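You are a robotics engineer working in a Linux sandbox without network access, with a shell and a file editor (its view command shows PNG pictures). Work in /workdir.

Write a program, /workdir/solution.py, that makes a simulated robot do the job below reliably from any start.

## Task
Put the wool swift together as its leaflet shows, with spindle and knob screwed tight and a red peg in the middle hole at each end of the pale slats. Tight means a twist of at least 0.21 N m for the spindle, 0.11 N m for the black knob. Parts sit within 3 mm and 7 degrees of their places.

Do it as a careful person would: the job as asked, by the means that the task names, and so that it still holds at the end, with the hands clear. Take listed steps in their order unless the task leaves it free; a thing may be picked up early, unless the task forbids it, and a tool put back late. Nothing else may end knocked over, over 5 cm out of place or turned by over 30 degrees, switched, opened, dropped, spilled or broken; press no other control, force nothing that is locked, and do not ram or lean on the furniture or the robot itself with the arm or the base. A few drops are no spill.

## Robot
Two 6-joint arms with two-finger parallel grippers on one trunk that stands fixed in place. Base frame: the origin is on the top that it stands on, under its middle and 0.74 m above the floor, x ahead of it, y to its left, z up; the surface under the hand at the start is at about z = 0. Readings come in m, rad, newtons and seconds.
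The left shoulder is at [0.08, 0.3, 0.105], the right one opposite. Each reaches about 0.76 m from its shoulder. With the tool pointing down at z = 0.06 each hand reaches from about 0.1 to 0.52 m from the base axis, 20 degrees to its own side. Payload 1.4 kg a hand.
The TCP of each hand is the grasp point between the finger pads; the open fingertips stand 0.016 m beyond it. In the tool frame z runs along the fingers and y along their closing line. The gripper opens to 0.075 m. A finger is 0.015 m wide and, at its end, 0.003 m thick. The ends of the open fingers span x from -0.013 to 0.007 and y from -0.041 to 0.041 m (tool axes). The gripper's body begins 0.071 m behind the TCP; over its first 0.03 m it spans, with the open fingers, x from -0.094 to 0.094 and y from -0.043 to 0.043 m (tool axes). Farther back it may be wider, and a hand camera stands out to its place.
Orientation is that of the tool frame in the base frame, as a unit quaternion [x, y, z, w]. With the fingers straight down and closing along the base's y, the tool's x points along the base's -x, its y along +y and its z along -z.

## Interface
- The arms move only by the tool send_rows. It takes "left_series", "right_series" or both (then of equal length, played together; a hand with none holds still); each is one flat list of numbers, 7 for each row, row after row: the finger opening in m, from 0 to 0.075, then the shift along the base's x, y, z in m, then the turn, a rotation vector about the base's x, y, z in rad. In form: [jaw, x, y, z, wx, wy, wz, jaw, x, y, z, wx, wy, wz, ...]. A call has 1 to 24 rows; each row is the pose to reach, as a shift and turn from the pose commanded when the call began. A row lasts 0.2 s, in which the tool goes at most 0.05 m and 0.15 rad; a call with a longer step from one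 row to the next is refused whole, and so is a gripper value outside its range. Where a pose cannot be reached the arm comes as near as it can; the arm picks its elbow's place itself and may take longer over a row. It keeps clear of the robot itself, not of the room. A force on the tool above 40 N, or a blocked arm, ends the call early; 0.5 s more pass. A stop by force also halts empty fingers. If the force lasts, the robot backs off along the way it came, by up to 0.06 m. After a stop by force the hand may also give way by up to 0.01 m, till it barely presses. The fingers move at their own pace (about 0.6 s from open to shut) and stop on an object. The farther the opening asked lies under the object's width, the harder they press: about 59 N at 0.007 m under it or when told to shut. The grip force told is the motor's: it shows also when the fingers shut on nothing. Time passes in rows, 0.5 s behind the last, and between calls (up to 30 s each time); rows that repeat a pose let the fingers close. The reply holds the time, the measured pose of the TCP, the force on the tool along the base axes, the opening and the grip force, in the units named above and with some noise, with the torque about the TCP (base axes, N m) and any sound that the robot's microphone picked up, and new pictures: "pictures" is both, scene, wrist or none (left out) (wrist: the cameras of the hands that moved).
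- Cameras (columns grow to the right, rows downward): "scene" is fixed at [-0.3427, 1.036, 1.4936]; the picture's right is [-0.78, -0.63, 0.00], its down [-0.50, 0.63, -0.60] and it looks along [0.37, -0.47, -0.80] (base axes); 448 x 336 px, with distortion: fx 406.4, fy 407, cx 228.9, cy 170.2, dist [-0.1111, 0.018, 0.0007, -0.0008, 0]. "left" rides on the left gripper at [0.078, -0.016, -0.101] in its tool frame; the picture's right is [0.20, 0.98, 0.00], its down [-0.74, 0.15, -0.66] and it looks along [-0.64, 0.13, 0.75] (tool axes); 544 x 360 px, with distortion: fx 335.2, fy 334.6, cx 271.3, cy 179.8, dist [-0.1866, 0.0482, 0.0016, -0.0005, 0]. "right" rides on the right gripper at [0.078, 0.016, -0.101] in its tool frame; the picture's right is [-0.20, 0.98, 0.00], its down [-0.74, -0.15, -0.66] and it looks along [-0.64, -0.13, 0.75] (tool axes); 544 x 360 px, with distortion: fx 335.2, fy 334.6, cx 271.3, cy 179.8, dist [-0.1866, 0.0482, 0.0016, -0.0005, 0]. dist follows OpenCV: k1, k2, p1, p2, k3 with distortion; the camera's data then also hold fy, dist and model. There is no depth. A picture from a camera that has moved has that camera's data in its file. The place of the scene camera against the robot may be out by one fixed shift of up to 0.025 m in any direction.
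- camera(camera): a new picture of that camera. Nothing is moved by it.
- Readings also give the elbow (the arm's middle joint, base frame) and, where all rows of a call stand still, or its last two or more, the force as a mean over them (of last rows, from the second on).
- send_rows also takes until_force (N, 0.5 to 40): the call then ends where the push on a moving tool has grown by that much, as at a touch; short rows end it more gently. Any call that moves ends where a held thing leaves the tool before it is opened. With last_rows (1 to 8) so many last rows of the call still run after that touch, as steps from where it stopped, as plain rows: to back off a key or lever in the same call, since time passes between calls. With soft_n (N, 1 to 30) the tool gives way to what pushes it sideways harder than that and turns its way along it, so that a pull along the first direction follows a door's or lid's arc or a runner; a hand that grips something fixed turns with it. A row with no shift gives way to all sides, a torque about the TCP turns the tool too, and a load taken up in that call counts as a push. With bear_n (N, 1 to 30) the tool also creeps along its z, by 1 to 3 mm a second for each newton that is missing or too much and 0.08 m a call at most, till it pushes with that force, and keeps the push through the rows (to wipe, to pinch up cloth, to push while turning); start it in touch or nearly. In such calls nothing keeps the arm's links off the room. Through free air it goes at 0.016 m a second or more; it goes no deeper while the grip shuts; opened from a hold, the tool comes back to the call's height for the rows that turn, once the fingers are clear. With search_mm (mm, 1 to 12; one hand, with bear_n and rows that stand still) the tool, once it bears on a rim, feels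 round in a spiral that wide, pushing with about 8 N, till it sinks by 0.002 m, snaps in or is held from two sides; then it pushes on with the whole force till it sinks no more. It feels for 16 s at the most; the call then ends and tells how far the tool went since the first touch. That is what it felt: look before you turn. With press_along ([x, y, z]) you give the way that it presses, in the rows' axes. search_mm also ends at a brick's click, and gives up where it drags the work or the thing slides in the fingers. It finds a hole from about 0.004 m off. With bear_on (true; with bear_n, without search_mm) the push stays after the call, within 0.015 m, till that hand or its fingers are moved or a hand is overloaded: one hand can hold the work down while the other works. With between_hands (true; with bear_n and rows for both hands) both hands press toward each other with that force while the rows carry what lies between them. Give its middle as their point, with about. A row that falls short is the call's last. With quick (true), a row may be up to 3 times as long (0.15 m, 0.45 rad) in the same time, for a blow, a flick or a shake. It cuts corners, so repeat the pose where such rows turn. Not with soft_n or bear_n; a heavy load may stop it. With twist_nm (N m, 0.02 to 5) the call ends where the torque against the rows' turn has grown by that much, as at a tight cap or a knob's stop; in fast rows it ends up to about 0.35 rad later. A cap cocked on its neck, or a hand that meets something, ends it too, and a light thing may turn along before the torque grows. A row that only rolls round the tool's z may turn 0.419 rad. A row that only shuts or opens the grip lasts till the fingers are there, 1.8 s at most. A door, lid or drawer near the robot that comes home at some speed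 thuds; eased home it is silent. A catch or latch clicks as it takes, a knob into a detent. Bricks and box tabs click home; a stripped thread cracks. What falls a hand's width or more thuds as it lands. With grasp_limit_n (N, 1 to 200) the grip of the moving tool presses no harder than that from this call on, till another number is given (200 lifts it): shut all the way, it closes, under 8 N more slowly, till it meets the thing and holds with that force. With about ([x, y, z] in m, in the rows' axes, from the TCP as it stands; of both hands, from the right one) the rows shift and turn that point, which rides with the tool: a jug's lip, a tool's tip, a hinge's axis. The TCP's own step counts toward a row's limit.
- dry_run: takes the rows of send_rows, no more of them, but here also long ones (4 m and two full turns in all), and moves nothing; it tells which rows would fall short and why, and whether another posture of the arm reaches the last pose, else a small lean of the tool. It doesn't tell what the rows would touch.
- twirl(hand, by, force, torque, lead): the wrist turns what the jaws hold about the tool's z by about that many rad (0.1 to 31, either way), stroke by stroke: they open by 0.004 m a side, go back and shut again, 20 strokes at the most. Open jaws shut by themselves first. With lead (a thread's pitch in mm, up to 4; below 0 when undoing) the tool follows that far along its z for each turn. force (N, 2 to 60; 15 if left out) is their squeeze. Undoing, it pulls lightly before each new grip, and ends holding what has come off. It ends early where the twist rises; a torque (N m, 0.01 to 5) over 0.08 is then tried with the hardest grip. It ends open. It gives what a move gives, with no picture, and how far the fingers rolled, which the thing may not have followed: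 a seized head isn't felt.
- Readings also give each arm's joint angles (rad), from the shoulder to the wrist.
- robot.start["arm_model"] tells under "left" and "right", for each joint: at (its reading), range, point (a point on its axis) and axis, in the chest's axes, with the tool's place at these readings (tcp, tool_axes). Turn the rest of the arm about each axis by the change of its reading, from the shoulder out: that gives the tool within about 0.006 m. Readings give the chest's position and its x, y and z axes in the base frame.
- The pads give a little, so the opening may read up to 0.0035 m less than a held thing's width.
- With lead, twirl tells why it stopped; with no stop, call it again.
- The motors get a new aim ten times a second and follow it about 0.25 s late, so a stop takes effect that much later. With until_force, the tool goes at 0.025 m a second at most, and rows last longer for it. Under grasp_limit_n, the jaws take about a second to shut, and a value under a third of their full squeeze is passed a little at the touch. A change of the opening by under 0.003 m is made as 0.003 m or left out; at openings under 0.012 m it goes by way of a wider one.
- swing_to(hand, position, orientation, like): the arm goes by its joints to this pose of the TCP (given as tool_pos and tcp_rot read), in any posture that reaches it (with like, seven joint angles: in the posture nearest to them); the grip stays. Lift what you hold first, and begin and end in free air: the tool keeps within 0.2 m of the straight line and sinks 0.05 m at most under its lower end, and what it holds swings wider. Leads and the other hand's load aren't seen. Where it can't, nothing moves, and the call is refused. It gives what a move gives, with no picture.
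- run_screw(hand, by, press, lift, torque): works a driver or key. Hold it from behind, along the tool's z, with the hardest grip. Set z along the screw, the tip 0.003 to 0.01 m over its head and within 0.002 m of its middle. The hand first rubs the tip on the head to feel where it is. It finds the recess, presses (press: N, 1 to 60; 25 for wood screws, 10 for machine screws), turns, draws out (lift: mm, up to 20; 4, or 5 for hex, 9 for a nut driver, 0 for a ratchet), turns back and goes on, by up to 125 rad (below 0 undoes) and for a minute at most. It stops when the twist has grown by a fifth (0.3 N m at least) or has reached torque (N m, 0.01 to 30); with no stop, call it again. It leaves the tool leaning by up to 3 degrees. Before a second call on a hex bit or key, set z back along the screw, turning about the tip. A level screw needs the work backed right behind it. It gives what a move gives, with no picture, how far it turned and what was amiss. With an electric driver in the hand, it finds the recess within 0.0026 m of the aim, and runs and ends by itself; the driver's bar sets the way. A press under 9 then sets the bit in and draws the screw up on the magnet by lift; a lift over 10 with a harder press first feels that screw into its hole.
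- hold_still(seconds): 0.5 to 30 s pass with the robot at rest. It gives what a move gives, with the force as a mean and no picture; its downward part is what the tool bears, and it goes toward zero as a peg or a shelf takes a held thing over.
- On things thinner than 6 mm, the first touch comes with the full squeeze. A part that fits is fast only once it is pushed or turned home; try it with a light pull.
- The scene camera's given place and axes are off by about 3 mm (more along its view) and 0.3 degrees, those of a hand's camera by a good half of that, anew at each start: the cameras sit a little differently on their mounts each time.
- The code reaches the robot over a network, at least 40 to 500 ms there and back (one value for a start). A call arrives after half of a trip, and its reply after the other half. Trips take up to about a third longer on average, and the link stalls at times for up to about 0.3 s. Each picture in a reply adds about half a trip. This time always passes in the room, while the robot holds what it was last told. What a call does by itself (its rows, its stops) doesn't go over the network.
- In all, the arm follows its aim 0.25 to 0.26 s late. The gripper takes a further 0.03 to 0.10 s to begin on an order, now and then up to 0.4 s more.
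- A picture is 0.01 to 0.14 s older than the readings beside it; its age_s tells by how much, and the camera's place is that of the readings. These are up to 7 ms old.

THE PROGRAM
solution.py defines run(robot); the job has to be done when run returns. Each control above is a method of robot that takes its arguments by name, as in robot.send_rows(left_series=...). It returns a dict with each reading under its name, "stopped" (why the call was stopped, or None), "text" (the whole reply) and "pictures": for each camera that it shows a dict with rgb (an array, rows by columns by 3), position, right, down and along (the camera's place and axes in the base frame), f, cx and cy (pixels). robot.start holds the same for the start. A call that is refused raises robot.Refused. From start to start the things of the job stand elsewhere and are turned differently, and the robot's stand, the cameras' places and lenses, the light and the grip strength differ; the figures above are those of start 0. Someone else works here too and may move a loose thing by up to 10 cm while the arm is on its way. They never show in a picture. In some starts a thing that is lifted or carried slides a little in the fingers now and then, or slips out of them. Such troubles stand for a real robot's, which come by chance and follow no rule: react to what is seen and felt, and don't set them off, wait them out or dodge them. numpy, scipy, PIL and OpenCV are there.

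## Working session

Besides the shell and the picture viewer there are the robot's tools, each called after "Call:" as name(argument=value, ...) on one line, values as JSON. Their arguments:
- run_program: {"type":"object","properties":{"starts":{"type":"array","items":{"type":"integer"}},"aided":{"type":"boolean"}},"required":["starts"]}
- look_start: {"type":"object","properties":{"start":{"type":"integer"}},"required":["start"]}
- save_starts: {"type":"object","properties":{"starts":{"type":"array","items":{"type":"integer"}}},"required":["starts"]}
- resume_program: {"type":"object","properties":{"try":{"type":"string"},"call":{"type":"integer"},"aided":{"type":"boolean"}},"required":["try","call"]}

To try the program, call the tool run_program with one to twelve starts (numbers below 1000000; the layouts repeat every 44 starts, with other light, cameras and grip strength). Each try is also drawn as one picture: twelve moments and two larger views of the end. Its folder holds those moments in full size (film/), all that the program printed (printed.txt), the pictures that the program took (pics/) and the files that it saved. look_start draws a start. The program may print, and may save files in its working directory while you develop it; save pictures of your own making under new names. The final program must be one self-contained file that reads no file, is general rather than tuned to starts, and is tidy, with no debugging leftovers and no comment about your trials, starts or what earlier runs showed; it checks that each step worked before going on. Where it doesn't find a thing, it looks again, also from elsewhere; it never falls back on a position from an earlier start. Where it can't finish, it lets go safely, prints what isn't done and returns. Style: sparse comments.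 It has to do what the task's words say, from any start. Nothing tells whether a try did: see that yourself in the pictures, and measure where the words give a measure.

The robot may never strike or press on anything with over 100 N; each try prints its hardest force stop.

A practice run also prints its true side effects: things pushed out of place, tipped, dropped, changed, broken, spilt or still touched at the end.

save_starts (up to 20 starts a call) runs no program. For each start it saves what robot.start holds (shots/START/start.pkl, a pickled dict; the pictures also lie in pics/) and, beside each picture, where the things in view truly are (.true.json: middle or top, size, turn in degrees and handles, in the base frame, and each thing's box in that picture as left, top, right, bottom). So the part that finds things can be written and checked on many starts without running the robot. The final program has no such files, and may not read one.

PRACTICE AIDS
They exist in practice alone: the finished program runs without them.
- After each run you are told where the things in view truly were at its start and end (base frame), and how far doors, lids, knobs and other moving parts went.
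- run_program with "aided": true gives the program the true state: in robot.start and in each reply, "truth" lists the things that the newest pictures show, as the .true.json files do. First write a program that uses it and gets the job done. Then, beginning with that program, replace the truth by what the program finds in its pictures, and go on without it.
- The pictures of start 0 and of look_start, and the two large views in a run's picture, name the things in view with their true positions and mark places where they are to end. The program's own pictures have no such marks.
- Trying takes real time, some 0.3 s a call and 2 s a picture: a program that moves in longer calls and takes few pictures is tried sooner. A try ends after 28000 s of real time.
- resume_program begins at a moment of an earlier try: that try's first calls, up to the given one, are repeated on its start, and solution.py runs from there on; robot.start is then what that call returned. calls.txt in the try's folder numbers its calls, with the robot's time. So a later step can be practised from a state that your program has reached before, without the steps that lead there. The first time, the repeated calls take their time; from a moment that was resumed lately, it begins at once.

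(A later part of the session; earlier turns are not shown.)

```bash
cd /workdir && ls -la . src dev tmp | head -120 && wc -l src/* dev/*.py
```

```text
.:
total 108
drwxr-xr-x  9 agent agent  4096 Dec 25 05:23 .
drwxr-xr-x 22 root  root   4096 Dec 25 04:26 ..
drwxr-xr-x  2 agent agent  4096 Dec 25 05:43 dev
-rwxr-xr-x  1 agent agent   368 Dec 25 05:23 mk.py
drwxr-xr-x  2 agent agent  4096 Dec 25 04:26 pics
drwxr-xr-x 19 agent agent  4096 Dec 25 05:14 runs
drwxr-xr-x 46 agent agent  4096 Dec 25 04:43 shots
-rw-r--r--  1 agent agent 67589 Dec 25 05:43 solution.py
drwxr-xr-x  2 agent agent  4096 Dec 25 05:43 src
drwxr-xr-x  3 agent agent  4096 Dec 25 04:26 start0
drwxr-xr-x  2 agent agent  4096 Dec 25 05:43 tmp

dev:
total 100
drwxr-xr-x 2 agent agent  4096 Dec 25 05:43 .
drwxr-xr-x 9 agent agent  4096 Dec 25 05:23 ..
-rw-r--r-- 1 agent agent  4270 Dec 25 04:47 base0.py
-rw-r--r-- 1 agent agent 62793 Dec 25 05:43 core.py
-rw-r--r-- 1 agent agent  3657 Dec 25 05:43 harness.py
-rw-r--r-- 1 agent agent  1135 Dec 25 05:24 tools.py
-rw-r--r-- 1 agent agent  7289 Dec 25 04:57 vis0.py
-rw-r--r-- 1 agent agent  1135 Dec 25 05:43 x1.py

src:
total 88
drwxr-xr-x 2 agent agent  4096 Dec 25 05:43 .
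drwxr-xr-x 9 agent agent  4096 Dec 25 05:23 ..
-rw-r--r-- 1 agent agent  1863 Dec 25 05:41 01_math.py
-rw-r--r-- 1 agent agent  2940 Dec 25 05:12 02_kin.py
-rw-r--r-- 1 agent agent  9273 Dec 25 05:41 03_shapes.py
-rw-r--r-- 1 agent agent 10554 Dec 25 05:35 04_vision.py
-rw-r--r-- 1 agent agent 11679 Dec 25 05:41 05_world.py
-rw-r--r-- 1 agent agent  6843 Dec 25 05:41 06_find.py
-rw-r--r-- 1 agent agent  8647 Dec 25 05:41 07_plan.py
-rw-r--r-- 1 agent agent  6037 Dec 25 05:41 08_motion.py
-rw-r--r-- 1 agent agent  4944 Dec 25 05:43 09_skills.py

tmp:
total 5856
drwxr-xr-x 2 agent agent    4096 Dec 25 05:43 .
drwxr-xr-x 9 agent agent    4096 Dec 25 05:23 ..
-rw-r--r-- 1 agent agent 2398859 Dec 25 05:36 a.png
-rw-r--r-- 1 agent agent 3359813 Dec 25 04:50 b.png
-rw-r--r-- 1 agent agent    2104 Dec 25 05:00 ba.py
-rw-r--r-- 1 agent agent    1733 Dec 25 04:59 cal1.py
-rw-r--r-- 1 agent agent    1855 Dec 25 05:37 cov.py
-rw-r--r-- 1 agent agent     264 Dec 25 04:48 crop.py
-rw-r--r-- 1 agent agent    2195 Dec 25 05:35 d1.py
-rw-r--r-- 1 agent agent     750 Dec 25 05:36 d2.py
-rw-r--r-- 1 agent agent    1278 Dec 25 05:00 dims.py
-rw-r--r-- 1 agent agent    2600 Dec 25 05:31 e2.py
-rw-r--r-- 1 agent agent    3942 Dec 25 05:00 errmod.py
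-rw-r--r-- 1 agent agent     799 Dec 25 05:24 f1.py
-rw-r--r-- 1 agent agent     567 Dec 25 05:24 f2.py
-rw-r--r-- 1 agent agent    3190 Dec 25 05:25 f3.py
-rw-r--r-- 1 agent agent     931 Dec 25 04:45 kin0.py
-rw-r--r-- 1 agent agent    1088 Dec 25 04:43 lay.py
-rw-r--r-- 1 agent agent     766 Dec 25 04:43 mont.py
-rw-r--r-- 1 agent agent     519 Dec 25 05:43 p1.py
-rw-r--r-- 1 agent agent  124706 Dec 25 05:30 poses.pkl
-rw-r--r-- 1 agent agent    1905 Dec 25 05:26 s1.py
-rw-r--r-- 1 agent agent     703 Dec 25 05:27 s2.py
-rw-r--r-- 1 agent agent     829 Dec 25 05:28 s3.py
-rw-r--r-- 1 agent agent    1714 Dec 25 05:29 s4.py
-rw-r--r-- 1 agent agent     353 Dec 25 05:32 s5.py
-rw-r--r-- 1 agent agent     818 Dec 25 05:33 s6.py
-rw-r--r-- 1 agent agent    1118 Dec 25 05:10 stiff.py
-rw-r--r-- 1 agent agent     860 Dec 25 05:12 sv.py
    91 src/01_math.py
    73 src/02_kin.py
   183 src/03_shapes.py
   196 src/04_vision.py
   258 src/05_world.py
   130 src/06_find.py
   158 src/07_plan.py
   126 src/08_motion.py
   113 src/09_skills.py
    83 dev/base0.py
  1341 dev/core.py
    58 dev/harness.py
    23 dev/tools.py
   130 dev/vis0.py
    18 dev/x1.py
  2981 total
```

```bash
cd /workdir && cat src/01_math.py src/02_kin.py
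```

```text
"""Assembles the wool swift. Lengths are in m, poses are 4 x 4 matrices in the base frame."""
import copy
import itertools
from collections import namedtuple

import cv2
import numpy as np
from numpy.linalg import norm
from scipy import ndimage
from scipy.linalg import block_diag
from scipy.spatial import ConvexHull
from scipy.spatial.transform import Rotation

X, Y, Z = np.eye(3)
MM = 0.001
DEG = np.pi / 180


class Trouble(Exception):
    """A step could not be done as planned."""


# ---------------------------------------------------------------- geometry

def turn(v):
    return cv2.Rodrigues(np.array(v, float))[0]


def rotvec(R):
    return Rotation.from_matrix(R).as_rotvec()


def pose(p=(0, 0, 0), R=np.eye(3)):
    T = np.eye(4)
    T[:3, :3], T[:3, 3] = R, p
    return T


def flat(x, y, yaw=0.0, z=0.0):
    return pose((x, y, z), turn(Z * yaw))


def inv(T):
    return pose(-T[:3, :3].T @ T[:3, 3], T[:3, :3].T)


def apply(T, P):
    return np.asarray(P) @ T[:3, :3].T + T[:3, 3]


def twist(v):
    return pose(v[:3], turn(v[3:]))


def untwist(T):
    return np.r_[T[:3, 3], rotvec(T[:3, :3])]


def adjoint(T):
    A = np.zeros((6, 6))
    A[:3, :3] = A[3:, 3:] = T[:3, :3]
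    A[:3, 3:] = np.cross(T[:3, 3], T[:3, :3].T).T
    return A


def raised(T, dz):
    return pose(Z * dz) @ T


def heading(T, axis=0):
    return np.arctan2(T[1, axis], T[0, axis])


def wrap(a, period=2 * np.pi):
    return (a + period / 2) % period - period / 2


def unit(v):
    return v / (norm(v, axis=-1, keepdims=True) + 1e-12)


def between(a, b):
    """The shortest rotation that takes direction a to b."""
    w = np.cross(a, b)
    return turn(unit(w) * np.arctan2(norm(w), a @ b))


def spread(shift, angle):
    """Standard deviations of a pose, given in mm and degrees."""
    return np.r_[np.ones(3) * shift * MM, np.ones(3) * angle * DEG]


# ---------------------------------------------------------------- arm kinematics
# Joints: azimuth, shoulder, elbow, wrist pitch, wrist swing, roll. All zero is the
# upper arm upright, the forearm level and the tool pointing down.

SIDES = {"left": 1, "right": -1}
AXES = np.array([Z, Y, Y, Y, X, Z])
LINKS = np.array([(0.02, 0, 0.045), (0, 0, 0.264), (0.245, 0, 0.06), (0, 0, -0.074),
                  (0, 0, 0), (-0.044, 0, -0.1663)])
DOWN = np.diag([-1.0, 1, -1])
LOW = np.array([-2.58, -1.535, -1.535, -3.106, -1.535, -2.059])
HIGH = np.array([2.58, 2.059, 1.483, -0.035, 1.535, 2.059])


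def foot(side):
    return np.array([0.06, 0.3 * side, 0.06])


def frames(side, q):
    """The frames before each joint and of the tool, for one or many postures."""
    q = np.asarray(q)
    F = np.zeros(q.shape[:-1] + (7, 4, 4))
    F[..., 0, :, :] = pose(foot(side))
    for i in range(6):
        K = np.cross(np.eye(3), AXES[i])
        a = q[..., i, None, None]
        R = F[..., i, :3, :3] @ (np.eye(3) + np.sin(a) * K + (1 - np.cos(a)) * (K @ K))
        F[..., i + 1, :3, :3] = R @ DOWN if i == 5 else R
        F[..., i + 1, :3, 3] = F[..., i, :3, 3] + R @ LINKS[i]
    F[..., 3, 3] = 1
    return F


def forward(side, q):
    return frames(side, q)[..., 6, :, :]


def inverse(side, T):
    """The posture for one or many tool poses; not a number where there is none."""
    R = T[..., :3, :3] @ DOWN
    w = T[..., :3, 3] - R @ LINKS[5] - foot(side)
    azimuth = np.arctan2(w[..., 1], w[..., 0])
    c, s = np.cos(azimuth)[..., None], np.sin(azimuth)[..., None]
    ahead, across = c * R[..., 0, :] + s * R[..., 1, :], c * R[..., 1, :] - s * R[..., 0, :]
    pitch = np.arctan2(ahead[..., 2], R[..., 2, 2])
    r = np.hypot(w[..., 0], w[..., 1]) - 0.02 + 0.074 * np.sin(pitch)
    z = w[..., 2] - 0.045 + 0.074 * np.cos(pitch)
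    d, upper, fore = np.hypot(r, z), 0.264, norm(LINKS[2])
    with np.errstate(invalid="ignore"):
        shoulder = np.arctan2(r, z) - np.arccos((d * d + upper ** 2 - fore ** 2) / (2 * d * upper))
    slope = np.arctan2(r - upper * np.sin(shoulder), z - upper * np.cos(shoulder))
    slope = slope - np.arctan2(0.245, 0.06)
    return np.stack([azimuth, shoulder, slope - shoulder, pitch - slope,
                     -np.arcsin(np.clip(across[..., 2], -1, 1)),
                     np.arctan2(across[..., 0], across[..., 1])], -1)


def leeway(q):
    """How far the nearest joint is from its end."""
    return np.nan_to_num(np.minimum(q - LOW, HIGH - q), nan=-9).min(-1)


def jacobian(side, q, point):
    """Motion of a point on the tool, and its turn, for each joint."""
    F = frames(side, q)[:6]
    axes = np.einsum("nij,nj->ni", F[:, :3, :3], AXES)
    return np.c_[np.cross(axes, point - F[:, :3, 3]), axes].T


def downward(yaw, pitch=0.0):
    """Tool axes: closing across the heading yaw, the fingers leaning along it by pitch."""
    return turn(Z * yaw) @ turn(-Y * pitch) @ DOWN
```

```bash
cd /workdir && cat src/03_shapes.py
```

```text
# ---------------------------------------------------------------- shapes (given in mm)

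AROUND = np.array([turn(Z * a) @ X for a in np.arange(12) * np.pi / 6])


class Shape:
    """Edges to look for, and a bulk of rounded boxes: middle, half size, corner radius."""

    def __init__(self, colour, boxes):
        self.colour, self.boxes = colour, np.array(boxes, float).reshape(-1, 7) * MM
        # An edge sample: point, tangent, both face normals, sharp, in the part's colour, faceted.
        self.edges, self.flanks = np.zeros((0, 15)), np.zeros((0, 6))
        self.rests = [np.eye(4)]
        self.solids, balls = np.zeros((len(self.boxes), 14, 4)), [np.zeros((0, 4))]
        for planes, (middle, half, (r,)) in zip(self.solids, (np.split(b, [3, 6]) for b in self.boxes)):
            planes[:, :3] = np.vstack([AROUND, Z, -Z])
            reach = np.r_[abs(AROUND) @ (half - r) + 0.966 * r, half[2], half[2]]
            planes[:, 3] = -reach - planes[:, :3] @ middle
            size = half.min()
            if r > size:
                grid = np.vstack([AROUND * (r - size), (0, 0, 0)])
            else:
                grid = np.array(list(itertools.product(*(
                    np.linspace(size - h, h - size, min(1 + int(1.5 * (h - size) / size + 0.9), 15))
                    for h in half))))
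            balls.append(np.c_[grid + middle, np.full(len(grid), size)])
        self.balls = np.vstack(balls)

    def add(self, *columns):
        n = len(columns[0])
        rows = np.hstack([np.broadcast_to(c, (n, 3)) for c in columns])
        self.edges = np.vstack([self.edges, rows * np.r_[MM, MM, MM, np.ones(12)]])

    def line(self, a, b, n1, n2, step=3):
        n = max(1, round(norm(b - a) / step))
        self.add(a + np.outer((np.arange(n) + 0.5) / n, b - a), unit(b - a), n1, n2, (1, 1, 0))

    def ring(self, x, y, z, r, n1, n2, flags=(1, 1, 0)):
        a = np.linspace(0, 2 * np.pi, max(16, int(3 * r)), endpoint=False)
        out = np.c_[np.cos(a), np.sin(a), 0 * a]
        self.add(out * r + (x, y, z), np.cross(Z, out), out * n1[0] + Z * n1[1],
                 out * n2[0] + Z * n2[1], flags)

    def hole(self, x, y, z, r, up=1):
        self.ring(x, y, z, r, (0, up), (0, up))

    def prism(self, section, half_width, step=3):
        """The edges of an outline in x and z, counterclockwise, drawn out along y."""
        corners = np.array([(x, 0, z) for x, z in section], float)
        sides = np.roll(corners, -1, 0) - corners
        normals = unit(np.cross(Y, sides))
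        for i, (a, side) in enumerate(zip(corners, sides)):
            for y in (-Y, Y):
                self.line(a + y * half_width, a + side + y * half_width, normals[i], y, step)
            if side @ normals[i - 1] < 0:
                self.line(a - Y * half_width, a + Y * half_width, normals[i - 1], normals[i], step)
        return self

    def placed(self, T):
        return [(inv(T @ pose(box[:3])), box[3:6], box[6]) for box in self.boxes]

    def outline(self, eye):
        """The edge samples that face the eye, and which of them lie on the silhouette."""
        rows = [self.edges]
        r, z, nr, nz, tinted, faceted = self.flanks.T
        c = (nr * r - nz * (eye[2] - z)) / (nr * np.hypot(*eye[:2]) + 1e-12)
        for way in (-1, 1):
            a = np.arctan2(eye[1], eye[0]) + way * np.arccos(np.clip(c, -1, 1))
            out = np.c_[np.cos(a), np.sin(a), 0 * a]
            normal = out * nr[:, None] + np.outer(nz, Z)
            rows.append(np.c_[out * r[:, None] + np.outer(z, Z), np.outer(nr, Z) - out * nz[:, None],
                              normal, normal, 0 * a, tinted, faceted][abs(c) < 0.95])
        E = np.vstack(rows)
        sight = unit(eye - E[:, :3])
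        a, b = (sight * E[:, 6:9]).sum(1), (sight * E[:, 9:12]).sum(1)
        rim = (a * b < 0) | (np.arange(len(E)) >= len(self.edges))
        keep = np.where(E[:, 12] > 0, np.maximum(a, b) > 0.08, rim)
        return E[keep], rim[keep]


def clearance(points, boxes):
    """The distance from points to the nearest box; a box is its inverse pose, half size and radius."""
    nearest = np.full(points.shape[:-1], 9.0)
    for Ti, half, r in boxes:
        d = abs(apply(Ti, points)) - half
        x, y, z = d[..., 0] + r, d[..., 1] + r, d[..., 2]
        d = np.hypot(np.maximum(x, 0), np.maximum(y, 0)) + np.minimum(np.maximum(x, y), 0) - r
        nearest = np.minimum(nearest, np.hypot(np.maximum(d, 0), np.maximum(z, 0)) + np.minimum(np.maximum(d, z), 0))
    return nearest


def slat(colour, length, notch_up, bore, holes=()):
    h, n = length / 2, 17.6
    low = 0 if notch_up else 9
    shape = Shape(colour, [(s * (h + n) / 2, 0, 9, (h - n) / 2, 17, 9, 0) for s in (-1, 1)]
                  + [(0, 0, low + 4.5, n, 17, 4.5, 0)])
    section = [(-h, 0), (h, 0), (h, 18), (n, 18), (n, 9), (-n, 9), (-n, 18), (-h, 18)]
    shape.prism(section if notch_up else [(x, 18 - z) for x, z in section[::-1]], 17)
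    shape.hole(0, 0, low + 9, bore / 2)
    for x in holes:
        shape.hole(x, 0, 18, 5.5)
        shape.hole(-x, 0, 18, 5.5)
    return shape


def turned(colour, profile, barrels, steel=0, faceted=99):
    """A round part from its profile (radius, height) and barrels (radius, bottom, top)."""
    shape = Shape(colour, [(0, 0, (a + b) / 2, r, r, (b - a) / 2, r) for r, a, b in barrels])
    points = np.array(profile, float)
    steps = np.diff(points, axis=0)
    normals = unit(steps[:, ::-1] * (1, -1))
    for i in range(1, len(steps)):
        r, z = points[i]
        flags = (r > steel, r > faceted)
        if steps[i] @ normals[i - 1] < 0:
            shape.ring(0, 0, z, r, normals[i - 1], normals[i], (normals[i] @ normals[i - 1] < 0.5, *flags))
        n = round(steps[i, 1] / 2)
        rows = [(*(points[i] + steps[i] * (k + 0.5) / n) * MM, *normals[i], *flags) for k in range(n)]
        shape.flanks = np.vstack([shape.flanks] + rows)
    return shape


def fingers(gap):
    """The edges of the fingers that their own camera sees."""
    shape = Shape("black", [])
    for s in (-1, 1):
        pad, tip, neck, root, knee, heel = (np.array(
            [(6.23, 1.7, 15.63), (6.23, 2.8, 15.63), (6.23, 7.6, -11.67), (6.23, 21.47, -45),
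             (-23, 1.06, -1), (-42.54, 1.06, -30)]) + Y * gap / MM / 2) * (1, s, 1)
        shape.line(pad, (pad + tip) / 2, X, Z, 0.2)
        shape.line(tip + 0.06 * (neck - tip), neck, X, Y * s, 1.5)
        shape.line(neck, root, X, Y * s, 1.5)
        shape.line(knee, heel, -Y * s, -X, 1.5)
    return shape


def hand_solids(gap):
    """What the gripper hides from its own camera."""
    tip = [(7, 0, 17), (-5, 0, 17), (7, 3.7, 17)]
    neck = [(7, 8.4, -11), (-31, 0, -11), (7, 0, -11), (-31, 5, -11)]
    root = [(7, 24.5, -50), (7, 25, -70), (7, 0, -70), (-65, 0, -62), (-65, 15, -62), (-65, 0, -70)]
    lumps = [(np.array(lump) * MM + Y * gap / 2) * (1, s, 1)
             for s in (-1, 1) for lump in (tip + neck, neck + root)]
    lumps.append(np.array(list(itertools.product((-90, 8), (-65, 65), (-61, -90)))) * MM)
    return np.array([np.resize(np.unique(ConvexHull(lump).equations.round(6), axis=0), (14, 4))
                     for lump in lumps])


BASE = slat("dark", 280, True, 8.3)
CROSS = slat("dark", 280, False, 10)
LOWER = slat("pale", 340, True, 11, (90, 122, 154))
UPPER = slat("pale", 340, False, 11, (90, 122, 154))
SPINDLE = turned("dark", [(0, 0), (2.8, 0), (4, 1.2), (4, 15), (16.3, 15), (16.3, 41), (5, 41), (5, 78),
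                          (4, 78), (4, 86.8), (2.8, 88), (0, 88)],
                 [(4, 0, 15), (16.3, 15, 41), (5, 41, 78), (4, 78, 88)], steel=6, faceted=15)
DISC = turned("white", [(0, 0), (20, 0), (20, 9), (0, 9)], [(20, 0, 9)])
DISC.hole(0, 0, 9, 5.5)
KNOB = turned("black", [(0, 0), (11, 0), (11, 10), (15.7, 10), (15.7, 26.5), (14.2, 28), (0, 28)],
              [(11, 0, 10), (15.7, 10, 26.5)], faceted=14)
PEG = turned("red", [(0, 0), (4, 0), (5, 1), (5, 16), (8, 16), (8, 96), (11, 101), (11, 106), (7, 110), (0, 110)],
             [(5, 0, 16), (8, 16, 110), (11, 101, 106)])
BLOCK = Shape("pale", [(0, 0, 13, 80, 52, 13, 0)]).prism([(-80, 0), (80, 0), (80, 26), (-80, 26)], 52)
BLOCK_PEGS = [flat(x * MM, y * MM, 0, 10 * MM) for x in (1.5, 58.5) for y in (-30, 30)]
BLOCK_SPINDLE = flat(-56 * MM, 0, 0, 11 * MM)
LEAFLET = Shape("white", [(70, 0, 148.5, 70, 210, 148.5, 0)])
for ends, outward in (([(0, -210, 0), (0, 210, 0)], -Z), ([(0, -210, 297), (0, 210, 297)], Z),
                      ([(0, -210, 0), (0, -210, 297)], -Y), ([(0, 210, 0), (0, 210, 297)], Y)):
    LEAFLET.line(*np.array(ends, float), -X, unit(X + 0.2 * outward), 8)


def lying(height, middle, slope=0.0):
    return pose(Z * height * MM, turn(Y * (np.pi / 2 - slope))) @ pose(-Z * middle * MM)


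LEAFLET.rests = [pose(R=turn(Y * 26.8 * DEG))]
SPINDLE.rests = [lying(16, 28)]
PEG.rests = [lying(9.6, 62, 0.035)]

UPPER_ARM = Shape(None, [(0, 0, -110, 40, 45, 150, 30)])
FOREARM = Shape(None, [(-125, 0, -5, 165, 42, 45, 0)])
HAND = Shape(None, [(-44, 0, -150, 45, 45, 70, 45), (0, 0, -90, 96, 65, 30, 0), (-25, 0, -25, 35, 55, 42, 0)])
STAND = Shape(None, [(0, 0, 40, 60, 60, 40, 60), (-15, 0, 400, 45, 45, 400, 45)]
              + [box for y in (-300, 300) for box in ((60, y, 6, 37, 101, 6, 0), (62, y, 70, 50, 50, 70, 50))])
```

```bash
cd /workdir && cat src/04_vision.py src/05_world.py
```

```text
# ---------------------------------------------------------------- pictures

# Warmth, greenness and lightness against the table's: where each begins, holds and ends.
COLOURS = {
    "table": [(-0.3, -0.15, 0.14, 0.26), (-0.07, -0.04, 0.04, 0.07), (-1.0, -0.75, 8, 9)],
    "pale": [(0.35, 0.55, 1.2, 1.5), (-0.05, -0.01, 0.12, 0.2), (-9, -8, 8, 9)],
    "dark": [(0.25, 0.42, 1.1, 1.3), (-0.2, -0.14, -0.04, -0.01), (-9, -8, 0, 0.3)],
    "red": [(0.5, 0.7, 8, 9), (-9, -8, -0.19, -0.12), (-9, -8, 8, 9)],
    "white": [(0.1, 0.19, 0.48, 0.6), (-0.12, -0.07, 0.05, 0.1), (-0.45, -0.1, 8, 9)],
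    "black": [(-0.3, -0.1, 0.35, 0.5), (-0.12, -0.07, 0.05, 0.1), (-9, -8, -0.7, -0.4)],
}


def ramp(x, zero, one):
    return np.clip((x - zero) / (one - zero), 0, 1)


def hidden(solids, P, slack=0.0):
    """Which points lie behind one of the convex solids, all in camera axes."""
    if not len(solids) or not len(P):
        return np.zeros(len(P), bool)
    rate = (solids[..., :3] @ P.T).astype(np.float32)
    t = -solids[..., 3:].astype(np.float32) / np.where(abs(rate) < 1e-9, 1e-9, rate)
    enter, leave = np.where(rate < 0, t, 0).max(1), np.where(rate < 0, 1, t).min(1)
    return ((np.minimum(leave, 1) - np.maximum(enter, 0)) * norm(P, axis=1) > slack).any(0)


def lookup(image, u, mode=cv2.INTER_LINEAR):
    u = u.astype(np.float32)
    return cv2.remap(image, u[..., 0], u[..., 1], mode, borderMode=cv2.BORDER_REPLICATE)


class View:
    """A picture with its lens, its edges by direction, and its colours as judged against the table."""

    def __init__(self, picture):
        self.rgb = picture["rgb"]
        self.f = np.array([picture["f"], picture.get("fy", picture["f"])])
        self.c = np.array([picture["cx"], picture["cy"]])
        self.k = np.array(picture.get("dist", np.zeros(5)), float)
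        self.size = np.array(self.rgb.shape[1::-1])
        axes = np.array([picture["right"], picture["down"], picture["along"]]).T
        self.given = pose(picture["position"], Rotation.from_matrix(axes).as_matrix())

    def pixels(self, P):
        z = np.maximum(P[..., 2], 1e-4)
        x, y, k = P[..., 0] / z, P[..., 1] / z, self.k
        r = np.minimum(x * x + y * y, 3)
        g = 1 + r * (k[0] + r * (k[1] + r * k[4]))
        return np.stack([x * g + 2 * k[2] * x * y + k[3] * (r + 2 * x * x),
                         y * g + k[2] * (r + 2 * y * y) + 2 * k[3] * x * y], -1) * self.f + self.c

    def rays(self, u):
        K = np.array([(self.f[0], 0, self.c[0]), (0, self.f[1], self.c[1]), (0, 0, 1)])
        flat_rays = cv2.undistortPoints(np.array(u, float).reshape(-1, 1, 2), K, self.k)[:, 0]
        return np.c_[flat_rays, np.ones(len(flat_rays))]

    def shows(self, P, margin=3):
        u = self.pixels(P)
        return (P[..., 2] > 0.03) & ((u > margin) & (u < self.size - 1 - margin)).all(-1)

    def develop(self, camera, solids):
        """Works out edges and colours; the bluest of what lies on the table's plane is the table."""
        L = np.log(cv2.GaussianBlur(self.rgb, (0, 0), 0.8).astype(np.float32) + 8)
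        L = L @ np.array([(1, -0.5, 1 / 3), (0, 1, 1 / 3), (-1, -0.5, 1 / 3)], np.float32)
        u = np.mgrid[0:self.size[0]:4, 0:self.size[1]:4].T
        self.open = 1 - hidden(self.hand, self.rays(u)).reshape(u.shape[:2]).astype(np.float32)
        self.open = cv2.erode(self.open, np.ones((3, 3)))
        u = u[1::3, 1::3].reshape(-1, 2)
        rays = self.rays(u)
        P = rays * (camera[2, 3] / np.maximum(-rays @ camera[2, :3], 1e-3))[:, None]
        spot = apply(camera, P)
        clear = (abs(spot[:, 0] - 0.28) < 0.33) & (abs(spot[:, 1]) < 0.65) & ~hidden(solids, P)
        tones = L[u[:, 1], u[:, 0]][clear if clear.sum() > 30 else slice(None)]
        tones = tones[tones[:, 2] >= np.percentile(tones[:, 2], 15)]
        table = np.median(tones[tones[:, 0] <= np.percentile(tones[:, 0], 60)], 0)
        self.tones = L - table
        self.image = self.rgb.astype(np.float32) * (140 / np.exp(table[2]))
        self.colours = {}
        smooth = cv2.GaussianBlur(self.image, (0, 0), 1.2)
        gx, gy = cv2.Sobel(smooth, -1, 1, 0) / 8, cv2.Sobel(smooth, -1, 0, 1) / 8
        xx, xy, yy = (cv2.transform(g, np.ones((1, 3))) for g in (gx * gx, gx * gy, gy * gy))
        maps = []
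        for a in np.arange(8) * np.pi / 8:
            along = np.maximum(xx * np.cos(a) ** 2 + xy * np.sin(2 * a) + yy * np.sin(a) ** 2, 0)
            excess = np.sqrt(along) - np.sqrt(np.maximum(xx + yy - along, 0))
            maps.append(cv2.GaussianBlur(ramp(excess, 1, 9).astype(np.float32), (0, 0), 1.3))
        self.directed = (np.array(maps) * 255).astype(np.uint8)

    def colour(self, name):
        if name not in self.colours:
            self.colours[name] = np.prod([ramp(tone, *limits[:2]) * ramp(tone, *limits[:1:-1]) for tone, limits
                                          in zip(cv2.split(self.tones), COLOURS[name])], 0)
        return self.colours[name]

    def nearest_edges(self, u, n, reach):
        """Offset and strength of the clearest edge across each point, along its normal n."""
        s = np.arange(-reach - 1, reach + 1.1, 0.5)
        along = u[:, None] + n[:, None] * s[:, None]
        profile = sum(lookup(self.image, along + n[:, None, ::-1] * (o, -o), cv2.INTER_CUBIC)
                      for o in (-1, 0, 1)) / 3
        g, s = norm(profile[:, 2:] - profile[:, :-2], axis=2), s[2:-2]
        peak = g[:, 1:-1] * ((g[:, 1:-1] >= g[:, :-2]) & (g[:, 1:-1] > g[:, 2:]))
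        k = np.argmax(np.minimum(peak, 40 + 0.1 * peak) * np.exp(-0.7 * (s / reach) ** 2), 1)
        i = np.arange(len(u))
        a, b, c = g[i, k], g[i, k + 1], g[i, k + 2]
        return s[k] + np.clip(0.25 * (a - c) / np.minimum(a - 2 * b + c, -1e-6), -0.5, 0.5), peak[i, k]


class Sighting:
    """How a shape at the pose T, in camera axes, should look in a view."""

    def __init__(self, view, shape, T, solids):
        self.view, self.shape, self.solids = view, shape, solids
        self.place(T)

    def place(self, T):
        E, rim = self.shape.outline(inv(T)[:3, 3])
        keep = np.flatnonzero(self.view.shows(apply(T, E[:, :3])))
        P = apply(T, E[keep, :3])
        keep = keep[~hidden(self.shape.solids @ inv(T), P, 0.001) & ~hidden(self.solids, P, 0.0005)]
        self.share, self.count = len(keep) / max(len(E), 1), len(keep)
        self.E, self.rim = E[keep], rim[keep]
        self.project(T)

    def project(self, T):
        self.T, E = T, self.E
        P = apply(T, E[:, :3])
        self.u = self.view.pixels(P)
        J = np.stack([(self.view.pixels(P + T[:3, i] * 1e-6) - self.u) * 1e6 for i in range(3)], -1)
        self.J = np.concatenate([J, np.cross(E[:, None, :3], J)], -1)
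        n = unit(np.einsum("nij,nj->ni", J, E[:, 3:6]))[:, ::-1] * (1, -1)
        outward = np.einsum("ni,nij,nj->n", n, J, E[:, 6:9] + E[:, 9:12])
        self.n = np.where(outward[:, None] < 0, -n, n)

    def search(self, cov, rng):
        """Tries many poses within the covariance and returns the most promising offsets."""
        pick = np.linspace(0, self.count - 1, min(self.count, 120)).astype(int)
        u, n, J, rim = self.u[pick], self.n[pick], self.J[pick], (self.rim * self.E[:, 13])[pick]
        direction = np.round(np.arctan2(n[:, 1], n[:, 0]) / np.pi * 8).astype(int) % 8
        root, tint = np.linalg.cholesky(cov), self.view.colour(self.shape.colour)
        J = J @ root
        scale = np.sqrt((J ** 2).sum((1, 2)).mean())
        if scale < 1.5:
            return [np.zeros(6)]
        gentle = np.linalg.cholesky(np.linalg.inv(np.eye(6) + np.einsum("nij,nik->jk", J, J) / len(J) / 4))
        z = rng.normal(0, 1.2, (int(np.clip(8 * scale ** 2, 200, 3000)), 6))
        for width in (2, 1.2, 0.7, 0):
            at = u + np.einsum("nij,kj->kni", J, z, optimize=True)
            x, y = np.clip(np.round(at), 0, self.view.size - 1).astype(int).transpose(2, 0, 1)
            contrast = lookup(tint, at - 2 * n) - 0.6 * lookup(tint, at + 3 * n)
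            score = self.view.directed[direction, y, x].mean(1) / 255 - 0.006 * (z ** 2).sum(1)
            z = z[np.argsort(-score - 0.4 * contrast @ rim / (rim.sum() + 5))[:30]]
            if width:
                z = np.vstack([z, np.repeat(z, 12, 0) + rng.normal(0, width, (360, 6)) @ gentle.T])
        return [root @ z[0], np.zeros(6)]

    def fit(self, cov, offset):
        """Draws the shape onto the edges near it; blur and facets may swell its outline."""
        T0, stiffness = self.T, np.diag(np.r_[np.zeros(6), 1 / 0.25 ** 2, 1 / 0.0003 ** 2])
        stiffness[:6, :6] = np.linalg.inv(cov)
        T, swell, self.support = T0 @ twist(offset), np.zeros(2), 0
        for reach in (4, 3, 2, 2):
            self.project(T) if reach != 3 else self.place(T)
            if self.count < 12:
                return self
            d, strength = self.view.nearest_edges(self.u, self.n, reach)
            A = np.einsum("ni,nij->nj", self.n, self.J)
            A = np.c_[A, self.rim, (A[:, :2] * unit(self.E[:, :2])).sum(1) * self.E[:, 14]]
            x, gone = np.r_[np.zeros(6), swell], np.r_[untwist(inv(T0) @ T), 0, 0]
            for cut in (1.5, 1, 0.7, 0.5, 0.5):
                near = np.clip(1 - ((d - A @ x) / (cut * reach)) ** 2, 0, 1) ** 2
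                w = ramp(strength, 4, 25) * near
                H = A.T @ (A * w[:, None])
                x = np.linalg.solve(H + stiffness, A.T @ (w * d) - stiffness @ gone)
            T, swell = T @ twist(x[:6]), x[6:]
        self.information = H[:6, :6] - H[:6, 6:] @ np.linalg.solve((H + stiffness)[6:, 6:], H[6:, :6])
        self.hits, self.errors = ramp(strength, 3, 9) * (abs(d - A @ x) < 0.9), d - A @ x
        self.project(T)
        gone = untwist(inv(T0) @ T)
        self.surprise = gone @ stiffness[:6, :6] @ gone
        rim = self.rim * self.E[:, 13]
        inside = lookup(self.view.colour(self.shape.colour), (self.u - 2 * self.n)[None])[0]
        self.tint = (inside @ rim + 1) / (rim.sum() + 1)
        self.support = np.average(self.hits, weights=1 + self.rim)
        return self


def match(view, shape, T, cov, solids, rng):
    """The best fit of a shape within the covariance of the pose T, or None if it is out of sight."""
    sighting = Sighting(view, shape, T, solids)
    if sighting.count < 16:
        return None
    fits = [copy.copy(sighting).fit(cov, offset) for offset in sighting.search(cov, rng)]
    fits = [fit for fit in fits if fit.support]
    return max(fits, key=lambda fit: fit.support + 0.3 * fit.tint - 0.003 * fit.surprise, default=None)
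# ---------------------------------------------------------------- what is where

class Filter:
    """One Kalman filter over the errors of both arms, their cameras and every part."""

    def __init__(self):
        self.P, self.nodes = np.zeros((0, 0)), []

    def enter(self, node, cov):
        node.filter, node.at = self, slice(len(self.P), len(self.P) + len(cov))
        self.P = block_diag(self.P, cov)
        self.nodes.append(node)

    def relative(self, node, to):
        """The pose of a node in the axes of another or of the base, and how it depends on the errors."""
        if to is None:
            return node.T, node.gain()
        T = inv(to.T) @ node.T
        return T, node.gain() - adjoint(inv(T)) @ to.gain()

    def covariance(self, node, to):
        G = self.relative(node, to)[1]
        return G @ self.P @ G.T + 1e-12 * np.eye(6)

    def update(self, node, to, found, information):
        """Takes in a fit that has already weighed the prior against its information."""
        G = self.relative(node, to)[1]
        PG, S = self.P @ G.T, self.covariance(node, to)
        for _ in range(2):
            step = PG @ np.linalg.solve(S, untwist(inv(self.relative(node, to)[0]) @ found))
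            for other in self.nodes:
                other.shift(step[other.at])
        S = S + np.diag(spread(0.06, 0.04) ** 2)
        self.P = self.P - PG @ np.linalg.solve(np.eye(6) + information @ S, information) @ PG.T
        self.P = (self.P + self.P.T) / 2

    def expect(self, node, to, T, sd):
        """Takes in that a node has the pose T, as far as the deviations sd say."""
        now, information = self.relative(node, to)[0], np.diag(1 / np.square(sd))
        weight = information + np.linalg.inv(self.covariance(node, to))
        self.update(node, to, now @ twist(np.linalg.solve(weight, information @ untwist(inv(now) @ T))),
                    information)

    def mix(self, rows, G, noise=0.0):
        """Replaces some errors by a mix of the others, plus fresh noise."""
        F = np.eye(len(self.P))
        F[rows] = G
        self.P = F @ self.P @ F.T
        self.P[rows, rows] += noise


class Body:
    """A rigid thing that rests on the table, rides on another thing or is held in a hand."""

    def __init__(self, filter, name, shape=None):
        self.name, self.shape = name, shape
        self.parent, self.local = None, np.eye(4)
        self.known, self.misses, self.sightings = False, 0, 0
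        filter.enter(self, np.zeros((6, 6)))

    @property
    def T(self):
        return self.local if self.parent is None else self.parent.T @ self.local

    def gain(self):
        G = np.zeros((6, len(self.filter.P)))
        G[:, self.at] = np.eye(6)
        return G if self.parent is None else G + adjoint(inv(self.local)) @ self.parent.gain()

    def shift(self, step):
        self.local = self.local @ twist(step)

    def attach(self, parent):
        self.local, G = self.filter.relative(self, parent)
        self.parent = parent
        self.filter.mix(self.at, G)

    def noise(self, sd, axes):
        """A covariance along the axes of a frame, as one along this body's own."""
        A = adjoint(pose(R=self.T[:3, :3].T @ axes[:3, :3]))
        return A @ np.diag(np.square(sd)) @ A.T

    def loosen(self, sd, axes=np.eye(4)):
        self.filter.P[self.at, self.at] += self.noise(sd, axes)

    def reset(self, parent, local, sd):
        self.parent, self.local, self.known, self.misses = parent, local, True, 0
        self.filter.mix(self.at, 0, self.noise(sd, np.eye(4) if parent is None else parent.T))

    def rides_on(self, node):
        return self.parent is node or isinstance(self.parent, Body) and self.parent.rides_on(node)


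class Arm:
    """An arm whose true posture differs from its readings by errors that the cameras reveal."""

    # The errors: the foot's pose, then for each joint an offset, a scale, give under the
    # hand's weight, backlash, and a wobble that is new after each move.
    WOBBLE = np.array([3.0, 1.4, 0.8, 1.6, 2.2, 5.0]) * MM
    SPREAD = np.r_[1.5, 1.5, 2, 9, 9, 9, 7, 7, 7, 40, 40, 40, np.full(6, 5), 0, 1.5, 1.5, 10, 15, 10,
                   1.5, 0.5, 1.5, 1.5, 2.5, 3, WOBBLE / MM] * MM

    def __init__(self, filter, name, start):
        self.name, self.side = name, SIDES[name]
        self.errors, self.play = np.zeros(len(self.SPREAD)), np.zeros(6)
        self.errors[[2, 24]] = 0.002, -0.002
        self.q = self.home = self.angles(start)
        # At the start the fingertips are nearly where they are read, whatever the angles' errors.
        tip, tied = forward(self.side, self.q)[:3, 3], np.eye(len(self.SPREAD))
        tied[:3, 3:6] = np.cross(tip - foot(self.side), np.eye(3)).T
        tied[:3, 6:12] = -jacobian(self.side, self.q, tip)[:3]
        filter.enter(self, tied * self.SPREAD ** 2 @ tied.T)
        self.camera, self.load = Body(filter, name + " camera"), None

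    def angles(self, reply):
        q = np.array(reply[self.name + "_joint angles"])[[0, 1, 3, 4, 5, 6]]
        q = (q - np.pi / 2 * np.array([0, 0, 1, 1, 1, 0])) * (-self.side, 1, 1, 1, self.side, self.side)
        tip = forward(self.side, q)[:3, 3]
        J = jacobian(self.side, q, tip)[:3]
        return q + J.T @ np.linalg.solve(J @ J.T + 0.01 * np.eye(3), reply[self.name + "_tool_pos"] - tip)

    def read(self, reply):
        q = self.angles(reply)
        self.play = np.clip(self.play + (q - self.q) / 0.004, -1, 1)
        kept, rows = np.exp(-abs(q - self.q) / 0.05), slice(self.at.stop - 6, self.at.stop)
        self.errors[-6:] *= kept
        self.filter.mix(rows, np.eye(len(self.filter.P))[rows] * kept[:, None],
                        np.diag(self.WOBBLE ** 2 * (1 - kept ** 2)))
        self.q, self.gap = q, reply[self.name + "_finger_gap"]
        self.grip, self.force = reply[self.name + "_grasp_force"], np.array(reply[self.name + "_wrist_force"])
        self.shift(0)

    def terms(self, q):
        weight = -12 * jacobian(self.side, q, apply(forward(self.side, q), (-0.04, 0, -0.13)))[2]
        return np.array([np.ones(6), q - self.home, weight, self.play, np.ones(6)])

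    def bend(self, q):
        return (self.terms(q) * self.errors[6:].reshape(-1, 6)).sum(0)

    def shift(self, step):
        self.errors = self.errors + step
        self.stand = pose(foot(self.side)) @ twist(self.errors[:6]) @ pose(-foot(self.side))
        self.posture = self.q + self.bend(self.q)
        self.T, self.sensitivity = self.stand @ forward(self.side, self.posture), None

    def solve(self, T):
        return inverse(self.side, inv(self.stand) @ T)

    def leeway(self, q):
        return leeway(q - self.posture + self.q)

    def limbs(self):
        F = self.stand @ frames(self.side, self.posture)
        return [(UPPER_ARM, F[2]), (FOREARM, F[3]), (HAND, F[6])]

    def gain(self):
        if self.sensitivity is None:
            T = forward(self.side, self.posture)
            J = adjoint(pose(R=T[:3, :3].T)) @ jacobian(self.side, self.posture, T[:3, 3])
            self.sensitivity = np.hstack([adjoint(inv(T) @ pose(foot(self.side)))]
                                         + [J * term for term in self.terms(self.q)])
        G = np.zeros((6, len(self.filter.P)))
        G[:, self.at] = self.sensitivity
        return G


FREE = 10.0
ON_TABLE = np.array([0.02, 0.02, 0.0001, 0.001, 0.001, 0.1])


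class World(Filter):
    """The arms and the things on the table, kept up to date from the hand cameras."""

    def __init__(self, start):
        super().__init__()
        self.rng = np.random.default_rng(0)
        self.arms = [Arm(self, name, start) for name in SIDES]
        self.base, self.cross = Body(self, "base slat", BASE), Body(self, "cross slat", CROSS)
        self.lower, self.upper = Body(self, "lower pale slat", LOWER), Body(self, "upper pale slat", UPPER)
        self.spindle, self.knob = Body(self, "spindle", SPINDLE), Body(self, "knob", KNOB)
        self.discs = [Body(self, "disc", DISC) for _ in range(2)]
        self.pegs = [Body(self, "peg", PEG) for _ in range(4)]
        self.block, self.leaflet = Body(self, "block", BLOCK), Body(self, "leaflet", LEAFLET)
        self.heights, self.clutter = None, None
        self.read(start)
        for arm in self.arms:
            mount = inv(forward(arm.side, arm.q)) @ View(start["pictures"][arm.name]).given
            arm.camera.reset(arm, mount, np.zeros(6))
            arm.camera.loosen(np.r_[1.1 * MM, 1.1 * MM, 2.2 * MM, np.ones(3) * 0.2 * DEG], arm.camera.T)

    def read(self, reply):
        self.reply = reply
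        for arm in self.arms:
            arm.read(reply)

    def bodies(self):
        return [node for node in self.nodes if isinstance(node, Body) and node.shape and node.known]

    def boxes(self, but=()):
        return [box for body in self.bodies() if body not in but for box in body.shape.placed(body.T)]

    def tidy(self, body=None):
        """Takes a body that has turned up out of the clutter, and works out the distances to the rest."""
        if self.heights is not None:
            if body:
                self.heights[clearance(TABLE[::2, ::2], body.shape.placed(body.T)) < 0.025] = 0
            full = self.heights[..., None] >= np.arange(CELL / 2, 0.28, 2 * CELL)
            self.clutter = ndimage.distance_transform_edt(~full, 2 * CELL) - CELL

    def hiders(self, view, but=None):
        """The solids that may hide something in a view, in its camera's axes."""
        return np.vstack([view.hand] + [body.shape.solids @ inv(body.T) @ view.T
                                        for body in self.bodies() if body is not but])

    def develop(self, arm, picture):
        view = View(picture)
        view.arm, view.reply = arm, self.reply
        self.situate(view)
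        view.develop(view.T, self.hiders(view))
        return view

    def situate(self, view):
        """Gives a view the present estimate of its camera's pose."""
        camera = view.arm.camera
        view.T, view.doubt = camera.T, self.covariance(camera, None)
        view.hand = hand_solids(view.arm.gap) @ camera.local

    def gauge(self, view):
        """Places the camera on the hand by the outline of its empty fingers."""
        arm, camera = view.arm, view.arm.camera
        fit = match(view, fingers(arm.gap), inv(camera.local), self.covariance(arm, camera),
                    view.hand[:0], self.rng)
        if fit and fit.support > 0.7:
            self.update(arm, camera, fit.T, fit.information)
            self.situate(view)
        return fit

    def observe(self, view):
        """Fits all known things that the view should show, the plainest first; returns the good fits."""
        camera, waiting, seen = view.arm.camera, [], {}
        view.fits = {}
        self.situate(view)
        for body in self.bodies():
            T = inv(view.T) @ body.T
            if view.shows(apply(T, body.shape.balls[:, :3]), -20).any():
                waiting.append((Sighting(view, body.shape, T, view.hand).count, body))
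        for _, body in sorted(waiting, key=lambda entry: -entry[0]):
            fit = match(view, body.shape, inv(view.T) @ body.T, self.covariance(body, camera),
                        self.hiders(view, body), self.rng)
            view.fits[body] = fit
            if fit and fit.support > 0.55 and fit.tint > 0.4 and fit.surprise < 40:
                self.update(body, camera, fit.T, fit.information)
                view.T, seen[body] = camera.T, fit
                body.misses, body.sightings = 0, body.sightings + 1
            elif fit and fit.share > 0.3:
                body.misses += 1
        self.situate(view)
        return seen
```

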